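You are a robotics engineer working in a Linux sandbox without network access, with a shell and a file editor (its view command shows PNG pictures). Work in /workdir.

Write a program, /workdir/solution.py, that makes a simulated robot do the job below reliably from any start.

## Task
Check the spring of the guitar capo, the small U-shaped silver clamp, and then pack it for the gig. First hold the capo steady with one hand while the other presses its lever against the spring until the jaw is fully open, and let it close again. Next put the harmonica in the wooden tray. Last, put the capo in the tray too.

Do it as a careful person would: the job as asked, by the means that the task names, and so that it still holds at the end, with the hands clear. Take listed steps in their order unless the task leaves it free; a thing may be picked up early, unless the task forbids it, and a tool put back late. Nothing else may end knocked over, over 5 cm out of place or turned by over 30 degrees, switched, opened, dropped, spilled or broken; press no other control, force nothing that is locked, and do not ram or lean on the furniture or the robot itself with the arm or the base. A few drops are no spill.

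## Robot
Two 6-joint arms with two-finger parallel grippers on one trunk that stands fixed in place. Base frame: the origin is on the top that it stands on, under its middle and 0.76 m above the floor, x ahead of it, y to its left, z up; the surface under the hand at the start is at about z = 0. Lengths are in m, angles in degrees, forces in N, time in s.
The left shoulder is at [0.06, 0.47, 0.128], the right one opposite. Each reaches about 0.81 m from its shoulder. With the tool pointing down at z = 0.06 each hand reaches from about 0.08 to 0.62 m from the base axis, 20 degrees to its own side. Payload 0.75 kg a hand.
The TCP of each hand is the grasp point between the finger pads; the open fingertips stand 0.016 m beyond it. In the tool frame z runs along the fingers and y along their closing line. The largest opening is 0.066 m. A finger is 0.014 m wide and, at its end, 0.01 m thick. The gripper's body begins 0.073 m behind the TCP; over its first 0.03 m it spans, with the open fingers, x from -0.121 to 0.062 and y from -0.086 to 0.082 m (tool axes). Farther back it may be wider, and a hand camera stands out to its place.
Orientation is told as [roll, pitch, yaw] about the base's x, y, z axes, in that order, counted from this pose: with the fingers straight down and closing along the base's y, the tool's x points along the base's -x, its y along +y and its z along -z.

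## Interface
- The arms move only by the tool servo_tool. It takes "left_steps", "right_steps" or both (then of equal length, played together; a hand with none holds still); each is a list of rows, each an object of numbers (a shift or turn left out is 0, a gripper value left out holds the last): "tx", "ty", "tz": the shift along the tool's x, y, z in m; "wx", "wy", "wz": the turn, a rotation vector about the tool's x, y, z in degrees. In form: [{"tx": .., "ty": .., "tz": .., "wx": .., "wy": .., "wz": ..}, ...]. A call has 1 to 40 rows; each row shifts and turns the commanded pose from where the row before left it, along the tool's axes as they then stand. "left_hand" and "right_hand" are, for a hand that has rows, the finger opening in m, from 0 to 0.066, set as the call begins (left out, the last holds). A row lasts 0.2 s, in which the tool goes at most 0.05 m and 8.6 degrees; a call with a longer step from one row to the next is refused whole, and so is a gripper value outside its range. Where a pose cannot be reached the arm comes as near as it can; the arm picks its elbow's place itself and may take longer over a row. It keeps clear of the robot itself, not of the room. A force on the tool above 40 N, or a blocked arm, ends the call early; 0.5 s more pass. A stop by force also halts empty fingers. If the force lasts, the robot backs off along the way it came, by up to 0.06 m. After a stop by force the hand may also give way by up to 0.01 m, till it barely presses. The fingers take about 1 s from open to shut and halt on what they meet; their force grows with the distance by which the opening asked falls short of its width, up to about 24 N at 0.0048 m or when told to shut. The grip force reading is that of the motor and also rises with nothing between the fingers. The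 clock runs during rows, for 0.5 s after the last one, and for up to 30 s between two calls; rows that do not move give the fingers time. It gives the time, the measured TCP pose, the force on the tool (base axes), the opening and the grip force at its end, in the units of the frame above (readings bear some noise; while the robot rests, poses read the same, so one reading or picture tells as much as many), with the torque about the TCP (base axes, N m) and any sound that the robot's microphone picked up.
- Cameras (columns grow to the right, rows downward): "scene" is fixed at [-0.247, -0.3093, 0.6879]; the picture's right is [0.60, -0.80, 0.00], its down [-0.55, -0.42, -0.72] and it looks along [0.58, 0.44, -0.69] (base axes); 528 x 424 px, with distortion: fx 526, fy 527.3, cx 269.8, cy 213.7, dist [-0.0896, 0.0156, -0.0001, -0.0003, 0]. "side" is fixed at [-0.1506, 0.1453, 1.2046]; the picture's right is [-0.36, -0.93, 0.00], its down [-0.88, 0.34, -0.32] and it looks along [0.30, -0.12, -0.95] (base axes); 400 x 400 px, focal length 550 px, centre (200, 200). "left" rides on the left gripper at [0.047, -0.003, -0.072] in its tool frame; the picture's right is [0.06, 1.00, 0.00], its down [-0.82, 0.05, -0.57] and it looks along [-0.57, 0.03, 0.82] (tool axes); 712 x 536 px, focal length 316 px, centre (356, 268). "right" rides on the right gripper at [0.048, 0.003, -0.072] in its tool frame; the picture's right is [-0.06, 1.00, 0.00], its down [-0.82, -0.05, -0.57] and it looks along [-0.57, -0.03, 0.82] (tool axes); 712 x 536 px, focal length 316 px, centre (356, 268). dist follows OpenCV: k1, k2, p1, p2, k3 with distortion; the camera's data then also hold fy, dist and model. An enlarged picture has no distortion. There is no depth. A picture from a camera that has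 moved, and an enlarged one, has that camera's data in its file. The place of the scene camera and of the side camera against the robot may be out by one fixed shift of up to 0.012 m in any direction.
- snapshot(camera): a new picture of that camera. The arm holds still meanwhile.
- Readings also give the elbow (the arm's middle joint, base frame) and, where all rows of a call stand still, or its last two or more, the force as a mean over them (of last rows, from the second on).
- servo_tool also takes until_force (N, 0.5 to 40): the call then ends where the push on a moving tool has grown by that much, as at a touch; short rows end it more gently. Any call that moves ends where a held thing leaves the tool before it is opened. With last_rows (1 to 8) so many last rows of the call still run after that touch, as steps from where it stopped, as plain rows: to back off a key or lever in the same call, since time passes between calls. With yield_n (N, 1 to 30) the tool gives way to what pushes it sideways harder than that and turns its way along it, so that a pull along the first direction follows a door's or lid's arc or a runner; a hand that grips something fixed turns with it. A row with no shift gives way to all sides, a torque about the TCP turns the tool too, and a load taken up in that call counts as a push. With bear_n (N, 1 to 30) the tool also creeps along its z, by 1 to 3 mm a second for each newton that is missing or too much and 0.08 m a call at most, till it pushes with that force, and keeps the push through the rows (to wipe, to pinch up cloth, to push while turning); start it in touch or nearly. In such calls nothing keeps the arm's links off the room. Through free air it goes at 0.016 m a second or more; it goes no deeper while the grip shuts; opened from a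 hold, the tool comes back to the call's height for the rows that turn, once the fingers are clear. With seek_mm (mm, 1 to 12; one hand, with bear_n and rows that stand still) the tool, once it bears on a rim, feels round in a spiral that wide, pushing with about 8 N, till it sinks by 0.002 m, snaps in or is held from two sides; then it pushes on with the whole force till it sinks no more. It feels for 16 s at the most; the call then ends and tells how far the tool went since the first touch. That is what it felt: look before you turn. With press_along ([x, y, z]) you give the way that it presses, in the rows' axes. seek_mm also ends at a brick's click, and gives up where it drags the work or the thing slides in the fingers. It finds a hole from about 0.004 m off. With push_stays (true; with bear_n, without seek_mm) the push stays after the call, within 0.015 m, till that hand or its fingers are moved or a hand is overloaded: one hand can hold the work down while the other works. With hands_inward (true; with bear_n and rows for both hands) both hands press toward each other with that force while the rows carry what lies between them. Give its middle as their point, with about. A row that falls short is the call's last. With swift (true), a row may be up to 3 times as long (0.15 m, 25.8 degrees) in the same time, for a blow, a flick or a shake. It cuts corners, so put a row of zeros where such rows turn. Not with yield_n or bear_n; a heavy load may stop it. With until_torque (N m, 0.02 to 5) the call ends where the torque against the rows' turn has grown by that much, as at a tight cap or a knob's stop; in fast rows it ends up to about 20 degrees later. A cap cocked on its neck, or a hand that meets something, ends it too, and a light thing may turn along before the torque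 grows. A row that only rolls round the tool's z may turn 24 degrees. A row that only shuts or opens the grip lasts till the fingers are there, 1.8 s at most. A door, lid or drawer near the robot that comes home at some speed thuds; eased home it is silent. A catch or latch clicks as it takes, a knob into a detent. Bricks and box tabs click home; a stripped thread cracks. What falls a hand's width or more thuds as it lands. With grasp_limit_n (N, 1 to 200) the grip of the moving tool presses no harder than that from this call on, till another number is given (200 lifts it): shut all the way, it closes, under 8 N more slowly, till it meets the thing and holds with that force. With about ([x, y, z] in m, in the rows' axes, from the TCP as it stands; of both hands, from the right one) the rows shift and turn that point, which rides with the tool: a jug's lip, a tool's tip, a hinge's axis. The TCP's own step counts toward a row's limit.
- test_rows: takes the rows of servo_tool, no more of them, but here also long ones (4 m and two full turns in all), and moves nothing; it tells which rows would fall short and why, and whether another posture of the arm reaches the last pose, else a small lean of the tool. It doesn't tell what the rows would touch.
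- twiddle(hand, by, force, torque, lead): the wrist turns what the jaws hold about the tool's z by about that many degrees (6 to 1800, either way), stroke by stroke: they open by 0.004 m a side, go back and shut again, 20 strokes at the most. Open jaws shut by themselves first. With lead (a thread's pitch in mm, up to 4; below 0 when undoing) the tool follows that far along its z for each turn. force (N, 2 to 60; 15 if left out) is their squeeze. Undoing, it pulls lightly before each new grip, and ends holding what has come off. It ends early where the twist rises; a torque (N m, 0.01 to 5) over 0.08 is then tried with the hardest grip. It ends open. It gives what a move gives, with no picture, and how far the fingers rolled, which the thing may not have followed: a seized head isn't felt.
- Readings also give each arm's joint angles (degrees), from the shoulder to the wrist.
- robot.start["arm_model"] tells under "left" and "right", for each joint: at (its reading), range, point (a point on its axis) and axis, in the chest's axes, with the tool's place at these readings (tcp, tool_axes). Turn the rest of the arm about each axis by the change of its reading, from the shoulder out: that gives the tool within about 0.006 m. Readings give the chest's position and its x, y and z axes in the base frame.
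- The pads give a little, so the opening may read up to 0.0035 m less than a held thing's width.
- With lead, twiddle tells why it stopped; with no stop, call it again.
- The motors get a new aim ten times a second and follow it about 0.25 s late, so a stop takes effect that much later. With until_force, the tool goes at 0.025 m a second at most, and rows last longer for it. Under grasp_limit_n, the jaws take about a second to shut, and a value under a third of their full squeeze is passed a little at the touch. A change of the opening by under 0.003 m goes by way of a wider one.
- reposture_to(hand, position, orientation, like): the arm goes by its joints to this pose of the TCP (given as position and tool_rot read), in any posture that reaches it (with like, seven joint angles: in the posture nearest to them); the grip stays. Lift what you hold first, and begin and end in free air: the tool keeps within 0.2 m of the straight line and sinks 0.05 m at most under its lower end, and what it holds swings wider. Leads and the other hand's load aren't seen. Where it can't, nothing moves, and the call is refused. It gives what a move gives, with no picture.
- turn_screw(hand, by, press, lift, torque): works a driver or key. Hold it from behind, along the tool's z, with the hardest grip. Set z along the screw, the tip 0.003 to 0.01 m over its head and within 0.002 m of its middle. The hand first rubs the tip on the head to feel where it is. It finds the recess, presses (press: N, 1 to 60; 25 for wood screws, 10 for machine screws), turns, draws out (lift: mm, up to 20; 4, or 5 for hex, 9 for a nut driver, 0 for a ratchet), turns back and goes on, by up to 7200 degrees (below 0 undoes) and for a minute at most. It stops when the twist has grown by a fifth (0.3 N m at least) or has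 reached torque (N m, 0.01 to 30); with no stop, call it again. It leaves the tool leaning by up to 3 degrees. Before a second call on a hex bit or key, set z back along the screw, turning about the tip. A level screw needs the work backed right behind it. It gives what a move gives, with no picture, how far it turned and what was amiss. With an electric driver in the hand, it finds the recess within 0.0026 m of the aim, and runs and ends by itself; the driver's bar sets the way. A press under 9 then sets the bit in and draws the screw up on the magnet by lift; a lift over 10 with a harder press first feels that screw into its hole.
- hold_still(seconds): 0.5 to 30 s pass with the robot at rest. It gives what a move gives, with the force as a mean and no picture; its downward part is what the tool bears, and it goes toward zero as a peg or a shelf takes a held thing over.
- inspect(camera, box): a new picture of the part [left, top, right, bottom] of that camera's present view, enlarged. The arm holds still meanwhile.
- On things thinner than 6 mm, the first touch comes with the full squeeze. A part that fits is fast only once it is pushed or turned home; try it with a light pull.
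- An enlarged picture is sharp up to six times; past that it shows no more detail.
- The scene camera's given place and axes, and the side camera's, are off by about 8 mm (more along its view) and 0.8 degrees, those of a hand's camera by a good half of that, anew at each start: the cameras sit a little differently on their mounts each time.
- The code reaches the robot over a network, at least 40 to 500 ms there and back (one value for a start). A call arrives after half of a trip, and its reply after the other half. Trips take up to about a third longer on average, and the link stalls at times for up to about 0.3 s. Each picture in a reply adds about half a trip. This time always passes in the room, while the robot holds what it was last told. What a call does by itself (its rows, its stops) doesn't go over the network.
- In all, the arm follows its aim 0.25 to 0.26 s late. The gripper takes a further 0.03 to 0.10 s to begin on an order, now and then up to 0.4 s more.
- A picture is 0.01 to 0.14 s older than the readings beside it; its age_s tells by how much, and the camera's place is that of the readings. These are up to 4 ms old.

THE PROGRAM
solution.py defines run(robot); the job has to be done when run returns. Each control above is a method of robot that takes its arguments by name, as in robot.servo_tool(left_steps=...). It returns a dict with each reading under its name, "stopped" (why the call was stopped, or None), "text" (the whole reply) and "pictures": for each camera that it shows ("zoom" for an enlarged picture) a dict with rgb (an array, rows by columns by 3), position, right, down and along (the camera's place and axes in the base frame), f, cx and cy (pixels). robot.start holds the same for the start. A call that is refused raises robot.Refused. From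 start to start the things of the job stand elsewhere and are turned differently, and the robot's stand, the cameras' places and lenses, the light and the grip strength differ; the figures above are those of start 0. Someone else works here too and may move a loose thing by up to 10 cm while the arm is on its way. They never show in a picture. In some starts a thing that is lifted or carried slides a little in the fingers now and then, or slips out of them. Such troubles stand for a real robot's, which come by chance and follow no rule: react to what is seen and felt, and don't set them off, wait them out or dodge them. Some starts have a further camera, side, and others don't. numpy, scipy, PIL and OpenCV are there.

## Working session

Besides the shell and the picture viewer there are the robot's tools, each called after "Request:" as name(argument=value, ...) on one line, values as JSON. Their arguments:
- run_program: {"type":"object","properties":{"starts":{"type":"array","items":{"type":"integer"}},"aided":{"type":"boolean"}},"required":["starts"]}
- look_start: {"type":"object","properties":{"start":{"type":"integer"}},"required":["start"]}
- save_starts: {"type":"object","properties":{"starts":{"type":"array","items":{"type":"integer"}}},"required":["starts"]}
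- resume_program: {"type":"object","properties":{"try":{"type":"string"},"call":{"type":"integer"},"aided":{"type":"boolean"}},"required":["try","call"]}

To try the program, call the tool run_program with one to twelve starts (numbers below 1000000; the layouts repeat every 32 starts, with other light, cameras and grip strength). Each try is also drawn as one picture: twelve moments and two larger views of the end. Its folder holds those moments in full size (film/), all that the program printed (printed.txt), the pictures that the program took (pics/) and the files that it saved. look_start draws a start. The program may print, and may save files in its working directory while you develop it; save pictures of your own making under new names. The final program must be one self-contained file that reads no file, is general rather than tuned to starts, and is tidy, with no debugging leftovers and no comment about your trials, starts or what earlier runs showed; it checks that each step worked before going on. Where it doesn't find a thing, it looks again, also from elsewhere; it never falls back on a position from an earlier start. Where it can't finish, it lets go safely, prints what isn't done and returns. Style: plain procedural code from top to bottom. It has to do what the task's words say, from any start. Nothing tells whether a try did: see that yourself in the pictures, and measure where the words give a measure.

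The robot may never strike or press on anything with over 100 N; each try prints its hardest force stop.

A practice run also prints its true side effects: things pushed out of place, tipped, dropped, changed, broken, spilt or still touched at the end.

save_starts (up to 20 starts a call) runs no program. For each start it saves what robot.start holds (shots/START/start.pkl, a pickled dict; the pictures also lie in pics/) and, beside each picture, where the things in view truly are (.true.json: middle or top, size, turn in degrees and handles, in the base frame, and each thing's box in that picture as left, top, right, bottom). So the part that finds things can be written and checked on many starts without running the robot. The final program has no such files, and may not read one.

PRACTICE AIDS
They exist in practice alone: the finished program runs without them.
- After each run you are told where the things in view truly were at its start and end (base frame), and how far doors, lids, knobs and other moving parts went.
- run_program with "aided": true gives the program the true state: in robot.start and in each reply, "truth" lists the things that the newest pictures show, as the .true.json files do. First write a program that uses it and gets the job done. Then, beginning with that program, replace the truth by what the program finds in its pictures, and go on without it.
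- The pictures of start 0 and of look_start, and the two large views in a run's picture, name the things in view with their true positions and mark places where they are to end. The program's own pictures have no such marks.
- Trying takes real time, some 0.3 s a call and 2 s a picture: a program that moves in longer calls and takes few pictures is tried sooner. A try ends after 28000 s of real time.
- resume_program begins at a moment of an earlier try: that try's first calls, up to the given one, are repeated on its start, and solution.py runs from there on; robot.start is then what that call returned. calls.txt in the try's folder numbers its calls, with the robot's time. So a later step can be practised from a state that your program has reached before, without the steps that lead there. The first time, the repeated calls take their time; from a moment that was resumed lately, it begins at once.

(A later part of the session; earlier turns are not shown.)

```bash
cd /workdir && ls && ls dev runs && wc -l dev/*.py && cat mk.sh
```

```text
E.pkl
corners.pkl
dev
ed.py
lib.py
mk.sh
mont.py
pics
pr.py
rep.py
runs
shots
solution.py
start0
summ.py
t1.py
t10.py
t11.py
t12.py
t13.py
t14.py
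t15.py
t16.py
t2.py
t20.py
t21.py
t22.py
t23.py
t24.py
t25.py
t26.py
t27.py
t28.py
t3.py
t4.py
t5.py
t6.py
t7.py
t8.py
t9.py
tray.pkl
tru.py
v.py
dev:
base.py
dbg.py
find.py
job.py
kin.py
models.py
motion.py
p1.py
p2.py
p3.py
p4.py
p5.py
p6.py
p7.py
p8.py
pick.py
vision.py
x.py

runs:
003_start0
004_start4
005_start1
005_start2
005_start3
006_start11
006_start14
006_start23
006_start24
006_start7
007_start0
008_start0
009_start0
010_start0
011_start0
012_start0
013_start0
014_start0
015_start0
016_start0
016_start2
017_start13
017_start18
017_start2
017_start23
018_start13
018_start18
018_start23
018_start5
018_start6
018_start8
019_start8
   42 dev/base.py
   65 dev/dbg.py
  120 dev/find.py
  235 dev/job.py
   45 dev/kin.py
   87 dev/models.py
  209 dev/motion.py
   15 dev/p1.py
   35 dev/p2.py
   16 dev/p3.py
   29 dev/p4.py
   61 dev/p5.py
   30 dev/p6.py
   47 dev/p7.py
   35 dev/p8.py
  153 dev/pick.py
   95 dev/vision.py
  100 dev/x.py
 1419 total
cd /workdir; cat dev/motion.py dev/vision.py dev/models.py dev/find.py dev/pick.py dev/job.py "$@" > solution.py
```

```bash
cd /workdir && cat dev/motion.py dev/vision.py dev/models.py
```

```text
import cv2
import numpy as np
from scipy.ndimage import gaussian_filter1d, minimum_filter1d
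from scipy.spatial.transform import Rotation

# ---------------------------------------------------------------- frames

TOOL_DOWN = np.diag([-1.0, 1.0, -1.0])


def frame(place=(0, 0, 0), turn=(0, 0, 0)):
    """A 4 x 4 pose from a place and [roll, pitch, yaw] in degrees."""
    pose = np.eye(4)
    pose[:3, :3] = Rotation.from_euler("xyz", turn, degrees=True).as_matrix()
    pose[:3, 3] = place
    return pose


def tool_frame(place, turn):
    """A tool pose; with no turn the fingers point straight down."""
    pose = frame(place, turn)
    pose[:3, :3] = pose[:3, :3] @ TOOL_DOWN
    return pose


def twist(vector):
    """The pose change for a shift (m) and a rotation vector (rad)."""
    pose = np.eye(4)
    pose[:3, :3] = cv2.Rodrigues(np.array(vector[3:6], float))[0]
    pose[:3, 3] = vector[:3]
    return pose


def untwist(pose):
    return np.r_[pose[:3, 3], Rotation.from_matrix(pose[:3, :3]).as_rotvec()]


def apply(pose, points):
    return np.asarray(points, float) @ pose[:3, :3].T + pose[:3, 3]


def shifted(pose, shift):
    return frame(shift) @ pose


def turned(pose, point, rotation):
    """A pose turned about a point by a rotation vector (rad)."""
    return frame(point) @ twist(np.r_[0, 0, 0, rotation]) @ frame(-point) @ pose


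def heading(pose):
    return np.degrees(np.arctan2(pose[1, 0], pose[0, 0]))


inv = np.linalg.inv

# ---------------------------------------------------------------- arms

JOINTS = [0, 1, 3, 4, 5, 6]
WRIST = np.array([0.0, 0.0, -0.2])  # where the wrist's axes meet, in tool axes
# How far (degrees) a joint's command must lead it to overcome friction, either way.
LEAD_UP = np.array([0.12, 0.65, 0.30, 0.08, 0.08, 0.08])
LEAD_DOWN = np.array([-0.14, -1.35, -0.30, -0.08, -0.18, -0.08])

state = {}


def set_up(robot):
    state.clear()
    state.update(robot=robot, readings=robot.start)
    chest = np.array(robot.start["chest position"])
    for hand in ("left", "right"):
        model = robot.start["arm_model"][hand]
        axes = np.array(model["axis"])[JOINTS]
        home = frame(chest + model["tcp"])
        home[:3, :3] = Rotation.from_matrix(np.transpose(model["tool_axes"])).as_matrix()
        state[hand] = dict(
            at=np.array(model["at"])[JOINTS],
            points=np.array(model["point"])[JOINTS] + chest, home=home,
            axes=axes / np.linalg.norm(axes, axis=1, keepdims=True), thing=None)
        state[hand]["command"] = joints(hand)


def reading(hand, name):
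    return state["readings"][hand + "_" + name]


def tool(hand):
    return tool_frame(reading(hand, "position"), reading(hand, "tool_rot"))


def forward(hand, angles):
    """The tool pose and the Jacobian at these joint angles."""
    arm, pose, axes, points = state[hand], np.eye(4), [], []
    for axis, point, turn in zip(arm["axes"], arm["points"], np.radians(angles - arm["at"])):
        axes.append(pose[:3, :3] @ axis)
        points.append(apply(pose, point))
        link = twist(np.r_[0, 0, 0, axis * turn])
        link[:3, 3] = point - link[:3, :3] @ point
        pose = pose @ link
    pose = pose @ arm["home"]
    return pose, np.c_[np.cross(axes, pose[:3, 3] - np.array(points)), axes].T


def inverse(hand, goal, angles):
    """The joint angles near the given ones that bring the tool nearest to the goal."""
    angles = np.array(angles, float)
    for _ in range(40):
        pose, jacobian = forward(hand, angles)
        error = np.r_[goal[:3, 3] - pose[:3, 3], untwist(goal @ inv(pose))[3:]]
        if np.abs(error).max() < 3e-5:
            break
        step = np.degrees(np.linalg.solve(jacobian.T @ jacobian + 1e-5 * np.eye(6), jacobian.T @ error))
        angles += step * min(1.0, 15 / np.abs(step).max())
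    return angles


def joints(hand):
    return inverse(hand, tool(hand), np.array(reading(hand, "joint angles"))[JOINTS])


def posture(hand, goal):
    """The joint angles for a goal, with the wrist's roll taken within its own range."""
    seeds = [np.r_[joints(hand)[:5], roll] for roll in range(-165, 180, 30)]
    seed = max(seeds, key=lambda angles: np.sum(forward(hand, angles)[0][:3, :3] * goal[:3, :3]))
    angles = inverse(hand, goal, seed)
    angles[5] = (angles[5] + 180) % 360 - 180
    return angles


def send(paths, opening=None):
    """Play joint commands, for one hand or both, as tool rows; False if the robot stopped on the way."""
    steps = {}
    for hand, commands in paths.items():
        poses = [forward(hand, angles)[0] for angles in [state[hand]["command"]] + commands]
        steps[hand] = np.array([untwist(inv(a) @ b) for a, b in zip(poses, poses[1:])]) * np.repeat([1, 180 / np.pi], 3)
    lengths = [np.linalg.norm(rows.reshape(-1, 2, 3), axis=2) / [0.045, 8] for rows in steps.values()]
    parts = np.max(lengths, axis=(0, 2)).astype(int) + 1
    for first in range(0, parts.sum(), 40):
        order = {}
        for hand, rows in steps.items():
            rows = np.repeat(rows / parts[:, None], parts, axis=0)[first:first + 40].tolist()
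            order[hand + "_steps"] = [dict(zip(("tx", "ty", "tz", "wx", "wy", "wz"), row)) for row in rows]
            if opening is not None:
                order[hand + "_hand"] = float(opening)
        state["readings"] = state["robot"].servo_tool(**order)
        if state["readings"]["stopped"]:
            break
    for hand, commands in paths.items():
        state[hand]["command"] = joints(hand) if state["readings"]["stopped"] else commands[-1]
    return not state["readings"]["stopped"]


def move(hand, goal, stride=0.025, opening=None):
    """Move the TCP in a straight line, each joint's command leading it by its friction."""
    arm, begin = state[hand], tool(hand)
    first, last = joints(hand), posture(hand, goal)
    span = max(np.linalg.norm(goal[:3, 3] - begin[:3, 3]) / stride, np.abs(last - first).max() / 6,
               np.degrees(np.linalg.norm(untwist(inv(begin) @ goal)[3:])) / 6)
    count = int(1.3 * span) + 2
    angles, lead, commands = first, arm["command"] - first, []
    low, high = np.minimum(lead, LEAD_DOWN), np.maximum(lead, LEAD_UP)
    for part in np.arange(1, count + 1) / count:
        part = part - 0.3 * np.sin(2 * np.pi * part) / (2 * np.pi)
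        pose = forward(hand, first + part * (last - first))[0]
        pose[:3, 3] = begin[:3, 3] + part * (goal[:3, 3] - begin[:3, 3])
        ahead = inverse(hand, pose, angles)
        lead = np.clip(lead + 15 * (ahead - angles), low, high)
        angles = ahead
        commands.append(angles + lead)
    arrived = send({hand: commands + commands[-1:] * 2}, opening)
    if arrived:
        now = joints(hand)
        lead = np.where(np.abs(now - first) > 0.5, lead, arm["command"] - now)
        arm["command"] = now + np.clip(lead, LEAD_DOWN, LEAD_UP)
    return arrived


def settle(hand, goal, within, stride=0.025, opening=None, tries=5):
    """Move to a goal, and correct until the readings show the tool there; False if something is in the way."""
    for _ in range(tries):
        if not move(hand, goal, stride, opening):
            return False
        error = tool(hand)[:3, 3] - goal[:3, 3]
        if error[2] > 0.003 and reading(hand, "ft_force")[2] > 15:
            move(hand, shifted(tool(hand), [0, 0, error[2]]))
            return False
        if np.linalg.norm(error) < within:
            break
    return True


def set_fingers(hand, opening):
    send({hand: [state[hand]["command"]] * 7}, opening)
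    return reading(hand, "opening")


def within_reach(hand, goal):
    """The goal, leaned outward about the fingertips and rolled back as far as the arm's limits demand."""
    shoulder, tip = state[hand]["points"][1], apply(goal, TIP)
    axis = np.cross(tip - shoulder, [0, 0, 1])
    for lean in np.radians(np.arange(0, 50)):
        pose = turned(goal, tip, lean * axis / np.linalg.norm(axis))
        if np.linalg.norm(apply(pose, WRIST) - shoulder) < 0.588:
            break
    angles, roll = posture(hand, pose), joints(hand)[5]
    if abs(angles[5]) > 175 and abs(roll) > 165:
        angles[5] = roll * 2
    return forward(hand, np.r_[angles[:5], np.clip(angles[5], -171, 171)])[0]

# ---------------------------------------------------------------- pictures

GREY = np.array([1.0, -0.7, -0.3])  # on log RGB: low on metal, rubber and plastic, high on the table


def view_of(picture, correction=np.eye(4)):
    """A picture as log colours, with its camera's pose and a mask of the pixels to trust."""
    camera = frame(picture["position"])
    camera[:3, :3] = Rotation.from_matrix(np.c_[picture["right"], picture["down"], picture["along"]]).as_matrix()
    colours = np.log(cv2.GaussianBlur(picture["rgb"].astype(np.float32), (0, 0), 0.7) + 6)
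    return dict(camera=camera @ correction, f=picture["f"], centre=np.array([picture["cx"], picture["cy"]]) - 0.5,
                colours=colours, clear=np.ones(colours.shape[:2], np.float32))


def project(view, points):
    local = apply(inv(view["camera"]), points)
    return view["centre"] + view["f"] * local[..., :2] / np.maximum(local[..., 2:], 0.004)


def sample(image, pixels):
    flat = np.clip(pixels, -1e4, 1e4).reshape(len(pixels), -1, 2).astype(np.float32)
    values = cv2.remap(image, flat, None, cv2.INTER_LINEAR)
    return values.reshape(pixels.shape[:-1] + image.shape[2:])


def split(begin, end, outward, weight, length):
    """Cut an edge into pieces: rows of middle, half extent, outward direction and weights."""
    count = max(1, int(round(np.linalg.norm(end - begin) / length)))
    return [np.r_[begin + (end - begin) * (i + 0.5) / count, (end - begin) / count / 2, outward, weight]
            for i in range(count)]


def evidence(view, pose, pieces, tint, blur, reach):
    """How much each piece of edge looks like one, at offsets (pixels) across its predicted place."""
    middle = project(view, apply(pose, pieces[:, :3]))
    half = project(view, apply(pose, pieces[:, :3] + pieces[:, 3:6])) - middle
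    across = half[:, ::-1] * [1, -1] / (np.linalg.norm(half, axis=1, keepdims=True) + 1e-9)
    outward = project(view, apply(pose, pieces[:, :3] + 0.001 * pieces[:, 6:9])) - middle
    across *= np.where(np.sum(across * outward, axis=1, keepdims=True) < 0, -1, 1)
    offsets = np.arange(-reach, reach + 0.25, 0.5)
    pixels = (middle[:, None, None] + offsets[:, None, None] * across[:, None, None]
              + np.linspace(-0.85, 0.85, 7)[:, None] * half[:, None, None])
    profile = sample(view["colours"], pixels).mean(axis=2)
    clear = minimum_filter1d(sample(view["clear"], pixels).min(axis=2), int(4 * blur) + 3, axis=1) > 0.99
    step = gaussian_filter1d(profile, 2 * blur, axis=1, order=1, mode="nearest") * 2 * np.hypot(blur, 1) * 2.5
    light = step.mean(axis=2) / 0.25
    if tint is None:
        strength = (pieces[:, 9:10] + pieces[:, 10:11]) * np.minimum(np.log1p((step @ GREY / 0.06) ** 2 + light ** 2), 2)
    else:
        strength = pieces[:, 9:10] * np.log1p(np.maximum(step @ tint / 0.06, 0) ** 2) + pieces[:, 10:11] * np.log1p(light ** 2)
    return strength, clear, middle, across


def fit(view, edges, pose, spread, tint, blurs, bend=0.0):
    """Fit a model's edges to a picture, from coarse to fine.

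    edges(eye, bend) lists the pieces seen from a point. spread is how far the model may be from the
    given pose (shift, rotation, own joint), and blurs the scales (m) to work at. Gives the pose, the
    joint's angle, the share of visible edges that match, and the share of edges that are visible."""
    random = np.random.default_rng(0)
    spread, change = np.array(spread, float), np.zeros(7)
    for stage, blur in enumerate(blurs):
        here, angle = pose @ twist(change), bend + change[6]
        eye = apply(inv(here), view["camera"][:3, 3])
        pieces = edges(eye, angle)
        blur = max(0.6, blur * view["f"] / np.linalg.norm(eye - pieces[:, :3].mean(axis=0)))
        reach = int(6 * blur + 4)
        strength, clear, middle, across = evidence(view, here, pieces, tint, blur, reach)
        if not clear[:, 2 * reach].any():
            return here, angle, 0.0, 0.0
        table = np.where(clear, strength, 0.6 * strength[:, 2 * reach][clear[:, 2 * reach]].mean())
        table[~clear[:, 2 * reach]] = 0
        table[:, [0, -1]] = 0
        points = [apply(pose @ twist(change + 1e-4 * np.eye(7)[k]), pieces[:, :3]) for k in range(6)]
        points.append(apply(here, pieces[:, :3] + 1e-4 * pieces[:, 11:14] if pieces.shape[1] > 11 else pieces[:, :3]))
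        slope = np.sum((project(view, np.array(points)) - middle) * across, axis=2) / 1e-4
        seen = slope[:, clear[:, 2 * reach]]
        scatter = inv(seen @ seen.T / seen.shape[1] / (1.2 * blur) ** 2 + np.diag(spread ** -2))
        mean = np.zeros(7)
        for _ in range(7):
            trials = mean + random.standard_normal((1000, 7)) @ np.linalg.cholesky(scatter).T
            index = np.clip(np.rint(2 * (trials @ slope + reach)).astype(int), 0, 4 * reach)
            scores = table[np.arange(len(table)), index].sum(axis=1) - (((change + trials) / spread) ** 2).sum(axis=1)
            best = trials[np.argsort(-scores)[:60]]
            scatter = 0.75 * (best - mean).T @ (best - mean) / len(best) + 0.25 * scatter
            mean = best.mean(axis=0)
        change += mean
    here, angle = pose @ twist(change), bend + change[6]
    pieces = edges(apply(inv(here), view["camera"][:3, 3]), angle)
    strength, clear, _, _ = evidence(view, here, pieces, tint, blur, reach)
    weight, clear = pieces[:, 9:11].sum(axis=1), clear[:, 2 * reach]
    near = strength[:, 2 * reach - 2:2 * reach + 3].max(axis=1)
    match = np.minimum(near, weight) @ clear / max(weight @ clear, 1e-9)
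    return here, angle, match, weight @ clear / weight.sum()

# ---------------------------------------------------------------- shapes

TIP = np.array([0.0036, 0.0, 0.0165])  # the middle of a fingertip's edge, in tool axes, with the hand shut


def finger_corners(opening, side):
    """A wedge-shaped finger: back, pad's near side, tip's two corners, pad's far side."""
    corners = [[0.0111, 0.014, -0.03], [0.0111, 0.0028, -0.03], [0.0051, 0, 0], [-0.0051, 0, 0], [-0.0222, 0.0046, -0.05]]
    return TIP + (np.array(corners) + [0, opening / 2, 0]) * [1, side, 1]


def finger_edges(opening):
    pieces = []
    for side in (-1, 1):
        back, pad, near, far, root = finger_corners(opening, side)
        pieces += split(back, near, [0, side, 0], [0.6, 0.4], 0.005) + split(pad, near, [0, side, 0], [0.3, 0.4], 0.005)
        pieces += split(near, far, [0, 0, 1], [1.5, 1.5], 0.0033) + split(far, root, [-1, 0, 0], [1, 1], 0.006)
    return np.array(pieces)


def block(x, y, z, moves=False):
    """A box from its spans in mm; moves tells whether it turns with the capo's jaw."""
    return np.array([x, y, z]).T / 1000, moves


PIVOT = np.array([0.027, -0.0156, 0.0])
CAPO = dict(name="capo", top=0.0115, tall=0.012, piece=0.006, turns=360, tint=GREY, match=0.68, blocks=[
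    block((-32.5, 30.7), (12.3, 19.3), (1.7, 10.3)), block((-31, 25), (9.3, 12.3), (2.2, 9.8)),
    block((25.2, 32.8), (-19.8, 14.5), (1.7, 10.3)),
    block((-22, 24), (-18.6, -12.1), (1.7, 10.3), True), block((-20, 10.5), (-12.1, -9.6), (2.2, 9.8), True)])
HARMONICA = dict(name="harmonica", top=0.014, tall=0.021, piece=0.009, turns=180, tint=GREY, match=0.72, blocks=[
    block((-50, 50), (-12.6, 12.6), (10, 17))])
TRAY = dict(name="tray", top=0.045, tall=0.045, piece=0.018, turns=180, tint=GREY, match=0.72, blocks=[
    block((-100, 100), (-65, 65), (0, 45))])
WALLS = [block(x, y, (0, 45))[0] for x, y in (((-100, 100), (-65, -58)), ((-100, 100), (58, 65)),
                                              ((-100, -93), (-65, 65)), ((93, 100), (-65, 65)))]


def jaw_frame(angle):
    return frame(PIVOT) @ twist([0, 0, 0, 0, 0, angle]) @ frame(-PIVOT)


def block_edges(shape, eye, angle):
    """The pieces of a shape's edges that show from a point; those against the background count most."""
    places = [jaw_frame(angle) if moves else np.eye(4) for _, moves in shape["blocks"]]
    rows = []
    for (span, moves), place in zip(shape["blocks"], places):
        facing = np.array([[-1], [1]]) * (apply(inv(place), eye) - span) > 0
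        for axis, one, two in np.ndindex(3, 2, 2):
            a, b = (axis + 1) % 3, (axis + 2) % 3
            if not (facing[one, a] or facing[two, b]):
                continue
            ends, outward = span.copy(), np.zeros(3)
            ends[:, a], ends[:, b] = span[one, a], span[two, b]
            outward[a], outward[b] = 2 * one - 1, 2 * two - 1
            weight = [1.0, 0.6] if outward[2] * eye[2] >= 0 else [0.4, 0.2]
            if facing[one, a] and facing[two, b]:
                outward[2], weight = 0, [0.4, 0.4] if outward[2] else [0.0, 0.1]
            for row in split(*apply(place, ends), place[:3, :3] @ outward, weight, shape["piece"]):
                rows.append(np.r_[row, moves * np.cross([0, 0, 1], row[:3] - PIVOT)])
    rows = np.array(rows)
    hidden = np.zeros(len(rows), bool)
    for (span, _), place in zip(shape["blocks"], places):
        origin = apply(inv(place), eye)
        rays = apply(inv(place), rows[:, :3] + 0.0003 * (rows[:, 6:9] + [0, 0, 0.5 * np.sign(eye[2])])) - origin
        passes = (span[:, None] - origin) / (rays + 1e-12)
        enter, leave = passes.min(axis=0).max(axis=1), passes.max(axis=0).min(axis=1)
        hidden |= (enter < leave) & (enter < 1)
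        rows[enter < leave, 9] = 0
    return rows[~hidden]


def box_points(span, count):
    return np.stack(np.meshgrid(*np.linspace(*span, count).T), axis=-1).reshape(-1, 3)


def finger_points(opening):
    """Points on the backs of both fingers, in tool axes."""
    return np.array([TIP + [wide * 0.0051 + slope * back, side * (opening / 2 + 0.47 * back), -back]
                     for side in (-1, 1) for wide, slope in ((1, 0.2), (-1, -0.34)) for back in np.arange(0, 0.055, 0.005)])


def clearance(points, pose, spans):
    """How far each set of points stays from some boxes; below zero where it enters one."""
    local = apply(inv(pose), points)
    return np.min([np.maximum(low - local, local - high).max(axis=-1).min(axis=-1) for low, high in spans], axis=0)
```

```bash
cd /workdir && cat dev/find.py dev/pick.py
```

```text
# ---------------------------------------------------------------- finding things

LYING = [0.012, 0.012, 0.012, 0.05, 0.05, 0.15, 1e-6]  # how far a thing on the table may be from its guess


def calibrate(hand, picture):
    """Set the hand camera's place so that the fingertips lie where the picture shows them."""
    view, pieces = view_of(picture), finger_edges(reading(hand, "opening"))
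    fits = []
    for shift in np.r_[np.zeros((1, 3)), np.eye(3), -np.eye(3)] * 0.006:
        fits.append(fit(view, lambda eye, angle: pieces, tool(hand) @ frame(shift), [0.005] * 3 + [0.008] * 3 + [1e-6],
                        GREY, [0.0016, 0.0008, 0.0004, 0.0002]))
    pose, _, match, _ = max(fits, key=lambda found: found[2])
    if match > state[hand].get("calibrated", 0):
        state[hand].update(calibrated=match, correction=inv(view["camera"]) @ tool(hand) @ inv(pose) @ view["camera"])


def hand_view(hand, picture):
    """A hand camera's picture with the fingers masked out."""
    view = dict(view_of(picture, state[hand]["correction"]), tip=apply(tool(hand), TIP))
    for side in (-1, 1):
        back, _, near, far, root = finger_corners(reading(hand, "opening"), side)
        outline = [near, far, root + 0.4 * (root - far), back, back + [0.002, side * 0.1, -0.035],
                   root + [0, side * 0.1, -0.02]]
        hull = cv2.convexHull(project(view, apply(tool(hand), outline)).astype(np.int32))
        cv2.fillConvexPoly(view["clear"], hull, 0)
    view["clear"] = cv2.erode(view["clear"], np.ones((5, 5)))
    return view


def candidates(view, shape, centre, radius, count):
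    """Places on the table around a point where the picture looks most like the shape seen from above."""
    cell = shape["piece"] / 4
    pieces = block_edges(shape, np.array([0, 0, 10.0]), 0)
    pieces = pieces[(pieces[:, 9] > 0.5) & (np.abs(pieces[:, 5]) < 1e-6)]
    rim = int(np.abs(pieces[:, :2]).max() / cell) + 2
    size = int(radius / cell) + rim
    grid = np.mgrid[-size:size + 1, -size:size + 1, :1][..., 0].transpose(1, 2, 0) * cell
    found = []
    for yaw in np.arange(0, shape["turns"], 6):
        plane = frame([centre[0], centre[1], shape["top"]], [0, 0, yaw])
        pixels = project(view, apply(plane, grid))
        colours = sample(view["colours"], pixels)
        flat = np.dstack([colours @ shape["tint"] / 0.06, colours.mean(axis=2) / 0.25]).astype(np.float32)
        clear = cv2.erode(sample(view["clear"], pixels), np.ones((5, 5))) > 0.99
        strength = {}
        for axis in (0, 1):
            step = cv2.GaussianBlur(flat, (0, 0), sigmaX=(2.0, 0.8)[axis], sigmaY=(0.8, 2.0)[axis])
            step = 2.5 * np.gradient(step, axis=axis)
            for sign in (-1, 1):
                value = np.log1p(np.maximum(sign * step[..., 0], 0) ** 2) + 0.4 * np.log1p(step[..., 1] ** 2)
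                strength[axis, sign] = cv2.dilate(np.minimum(value, 2.0) * clear, np.ones((2, 2)))
        score = np.zeros((2 * (size - rim) + 1,) * 2, np.float32)
        for piece in pieces:
            axis, (i, j) = int(abs(piece[7]) > abs(piece[6])), rim + np.rint(piece[:2] / cell).astype(int)
            score += strength[axis, int(np.sign(piece[6 + axis]))][i:i + len(score), j:j + len(score)]
        peaks = np.argwhere(score == cv2.dilate(score, np.ones((9, 9))))
        for i, j in peaks[np.argsort(-score[tuple(peaks.T)])[:count]]:
            found.append((score[i, j] / len(pieces), plane @ frame(grid[i + rim, j + rim] - [0, 0, shape["top"]])))
    chosen = []
    for score, pose in sorted(found, key=lambda entry: -entry[0]):
        apart = [untwist(inv(other) @ pose) for other in chosen]
        if len(chosen) < count and all(np.linalg.norm(a[:3]) > 2 * shape["piece"] or 0.4 < abs(a[5]) for a in apart):
            chosen.append(pose)
    return chosen


def wood(view):
    """The view reduced to two colours: the tray's, which is yellower than the table's, and all others."""
    colours = cv2.GaussianBlur(view["colours"], (0, 0), 1.0)
    red, yellow = colours @ [1, -1, 0], colours @ [-0.75, 1.75, -1]
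    excess = yellow - np.percentile(yellow[view["clear"] > 0], 20)
    mask = np.clip((excess - 0.06) / 0.1, 0, 1) * (red > 0) * (red < 0.6)
    return dict(view, colours=(mask[..., None] * [-0.095, 0.095, 0]).astype(np.float32))


def refine(view, shape, pose, spread, scales=(0.5, 0.25, 0.12, 0.06), angle=0.0):
    blurs = [scale * shape["piece"] for scale in scales]
    return fit(view, lambda eye, bend: block_edges(shape, eye, bend), pose, spread, shape["tint"], blurs, angle)


def best_fit(view, shape, guesses, spread, scales=(0.5, 0.25, 0.12, 0.06), angles=(0.0,)):
    fits = [refine(view, shape, pose, spread, scales, angle) for pose in guesses for angle in angles]
    return max(fits, key=lambda found: found[2] * min(1, found[3] / 0.5))


def look(hand):
    return hand_view(hand, state["robot"].snapshot(camera=hand)["pictures"][hand])


def look_past(hand):
    """A look with the thing in the hand masked out as well."""
    view = look(hand)
    if state[hand]["thing"]:
        for span, _ in state[hand]["thing"]["blocks"]:
            corners = box_points(span + [[-0.003], [0.003]], 2)
            hull = cv2.convexHull(project(view, apply(tool(hand) @ state[hand]["held"], corners)).astype(np.int32))
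            cv2.fillConvexPoly(view["clear"], hull, 0)
    return view


def level(view, pose):
    """Lay a fitted pose flat. Its tilt is the hand's own; from afar, trust the table's height over the picture's."""
    pose = turned(pose, view["tip"], np.cross(pose[:3, 2], [0, 0, 1]))
    ray = pose[:3, 3] - view["camera"][:3, 3]
    doubt = 1 / (1 + (0.125 / np.linalg.norm(ray)) ** 4)
    return frame(pose[:3, 3] - ray / ray[2] * doubt * pose[2, 3], [0, 0, heading(pose)])


def spot(view, shape, centre, radius, expected=None):
    """Where the picture shows the shape lying around a point, best of all where it is expected; None if nowhere."""
    view = wood(view) if shape is TRAY else view
    pose, _, match, seen = best_fit(view, shape, candidates(view, shape, centre, radius, 4), LYING)
    if expected is not None:
        guesses = [expected @ frame([0, shift * shape["piece"], 0]) for shift in (0, -0.4, 0.4)]
        near = best_fit(view, shape, guesses, np.multiply(LYING, 0.5), (0.2, 0.1, 0.06))
        if near[2] + 0.06 > match:
            pose, match, seen = near[0], near[2] + 0.06, near[3]
    return level(view, pose) if match > shape["match"] and seen > (0.15 if shape is TRAY else 0.4) else None

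# ---------------------------------------------------------------- picking up and setting down

LOOKOUTS = dict(
    capo=[(0.36, -0.12), (0.48, -0.12), (0.24, -0.12), (0.42, 0.02), (0.40, -0.28)],
    harmonica=[(0.21, 0.25), (0.33, 0.25), (0.12, 0.22), (0.42, 0.12), (0.27, 0.08)],
    tray=[(0.20, 0.05), (0.20, 0.14), (0.20, -0.04), (0.30, 0.05)])
INWARD = dict(left=-90, right=90)  # the yaw at which a hand's camera looks toward the other arm
PARKED = dict(left=tool_frame([0.30, 0.32, 0.22], [0, 0, 0]), right=tool_frame([0.38, -0.24, 0.22], [0, 0, 0]))
CAPO_GRIP = tool_frame([0.009, 0.0143, 0.001], [0, 0, 0]) @ frame(-TIP)
BENCH = frame([0.41, -0.12, 0.0], [0, 0, 0])  # free table in front of the right arm


def rise(hand, height):
    lack = height - tool(hand)[2, 3]
    if lack > 0.005:
        move(hand, within_reach(hand, shifted(tool(hand), [0, 0, lack])))


def park(hand):
    rise(hand, 0.15)
    move(hand, PARKED[hand], stride=0.035)


def look_down(hand, x, y, yaw, height):
    """A picture from above that has a place in its upper half, which the fingers leave free."""
    rise(hand, 0.12)
    goal = frame([x, y, 0], [0, 0, yaw]) @ tool_frame([-0.03, 0, height], [0, 0, 0])
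    move(hand, within_reach(hand, goal), stride=0.035, opening=None if holding(hand) else 0.066)
    return look_past(hand)


def search(hand, shape):
    """Look for a thing from above: over its last known place first, then from several other places."""
    name = shape["name"]
    for x, y in ([state[name][:2, 3]] if name in state else []) + LOOKOUTS[name]:
        view = look_down(hand, x, y, *((INWARD[hand], 0.25) if shape is TRAY else (0, 0.23)))
        pose = spot(view, shape, (x, y), 0.22)
        if pose is not None:
            state[name] = pose
            return pose
    return None


def nearest_turn(pose, old):
    """Of a pose and the same turned half round, the one that is closer to an older one."""
    return pose if pose[:3, 0] @ old[:3, 0] > 0 else pose @ frame(turn=[0, 0, 180])


def harmonica_grip(hand, pose):
    """A grip across the harmonica that keeps the fingers off the tray and the wrist near its middle."""
    tray = spot(look(hand), TRAY, state["tray"][:2, 3], 0.04)
    options = []
    for turn, lean, along in np.ndindex(2, 7, 3):
        lean, along = 7 * (lean - 3), 0.012 * (along - 1)
        grip = tool_frame([along, 0, 0.008 + 0.0002 * abs(lean)], [lean, 0, 180 * turn]) @ frame(-TIP)
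        room = clearance(apply(pose @ grip, finger_points(0.047)), state["tray"] if tray is None else tray, WALLS)
        cost = (lean / 8) ** 2 + abs(along) / 0.008 - min(room, 0.008) / 0.001
        options.append((cost + abs(posture(hand, pose @ grip)[5]) / 100, len(options), grip))
    return min(options)[2]


def come_down(hand, shape, grip, opening):
    """Lower the open fingers around a lying thing in stages, looking again at each; False if it is lost."""
    name = shape["name"]
    for gap in (0.08, 0.03, 0.005):
        last, near = state[name], gap < 0.01
        hover = within_reach(hand, shifted(last @ grip, [0, 0, shape["tall"] + gap - apply(grip, TIP)[2]]))
        settle(hand, hover, 0.06 * opening if near else 0.004, opening=opening if near else 0.05)
        found = spot(look(hand), shape, last[:2, 3], 0.03, last)
        if found is None:
            return False
        state[name] = nearest_turn(found, last) if shape["turns"] < 360 else found
        change = inv(last) @ state[name]
        if abs(heading(change)) > 15 or np.linalg.norm(change[:2, 3]) > (0.008 if near else 0.03):
            return False
    goal = within_reach(hand, state[name] @ grip)
    settle(hand, goal, 0.0015, stride=0.012, tries=2)
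    return np.linalg.norm(tool(hand)[:3, 3] - goal[:3, 3]) < 0.009


def holding(hand):
    """Whether the fingers still have the thing; if it has slipped out, note where to look for it."""
    arm = state[hand]
    if arm["thing"] and reading(hand, "opening") < 0.004:
        state[arm["thing"]["name"]] = tool(hand) @ arm["held"]
        arm["thing"] = None
    return arm["thing"] is not None


def measure_held(hand):
    """Measure in a picture how the thing sits in the fingers."""
    arm = state[hand]
    if not holding(hand):
        return False
    view, shape, fits = look(hand), dict(arm["thing"], tint=None), []
    for tilt in (0, -0.2, 0.2, -0.45, 0.45):
        pose, _, match, _ = best_fit(view, shape, [tool(hand) @ turned(arm["held"], TIP, [0, tilt, 0])],
                                     [0.005, 0.002, 0.003, 0.05, 0.08, 0.05, 1e-6])
        fits.append((match - 0.15 * abs(tilt), len(fits), pose))
    if max(fits)[0] > 0.7:
        arm["held"] = inv(tool(hand)) @ max(fits)[2]
    return holding(hand)


def pick_up(hand, shape):
    """Find a thing, grip it and lift it a little; nothing to do if the hand has it already."""
    name = shape["name"]
    for _ in range(6):
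        if holding(hand):
            break
        if search(hand, shape) is None:
            return False
        grip, opening = (CAPO_GRIP, 0.02) if shape is CAPO else (harmonica_grip(hand, state[name]), 0.042)
        if not come_down(hand, shape, grip, opening):
            set_fingers(hand, opening)
            continue
        if not 0.3 * opening < set_fingers(hand, 0) < 0.72 * opening:
            set_fingers(hand, opening)
            continue
        held = inv(tool(hand)) @ state[name]
        held = turned(held, TIP, np.cross(held[:3, 1], [0, np.sign(held[1, 1]), 0]))  # the pads square it up
        state[hand].update(thing=shape, held=shifted(held, [0, -apply(held @ grip, TIP)[1], 0]))
        move(hand, within_reach(hand, shifted(tool(hand), [0, 0, 0.03])), stride=0.012)
        measure_held(hand)
    return holding(hand)


def tool_for(hand, place, height):
    """The tool pose that has the held thing level above a place, as far as a small tilt of the hand allows."""
    arm = state[hand]
    goal = place @ inv(arm["held"])
    axis = np.cross(goal[:3, 2], [0, 0, -1])
    goal = turned(goal, apply(goal, TIP), axis * max(1 - np.radians(15) / (np.linalg.norm(axis) + 1e-9), 0))
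    underside = np.vstack([box_points(span, 2) for span, _ in arm["thing"]["blocks"]]) * [1, 1, 0]
    sag = place[2, 3] - apply(within_reach(hand, goal) @ arm["held"], underside)[:, 2].min()
    return within_reach(hand, shifted(goal, [0, 0, height + sag if height else 0]))


def carry(hand, place, height, within=0.005):
    """Bring the held thing over a place; False if it is lost on the way or something is in its way."""
    return holding(hand) and settle(hand, tool_for(hand, place, height), within, stride=0.018) and holding(hand)


def set_down(hand, place):
    """Lower the held thing onto a place, open the fingers a little and lift them away; keep it if it lands too high."""
    arm = state[hand]
    if carry(hand, place, 0.012, 0.0025):
        settle(hand, tool_for(hand, place, 0), 0.003, stride=0.006, tries=1)
    if holding(hand) and tool(hand)[2, 3] < tool_for(hand, place, 0)[2, 3] + 0.017:
        state[arm["thing"]["name"]], arm["thing"] = place, None
        set_fingers(hand, reading(hand, "opening") + 0.009)
    rise(hand, 0.12)
```

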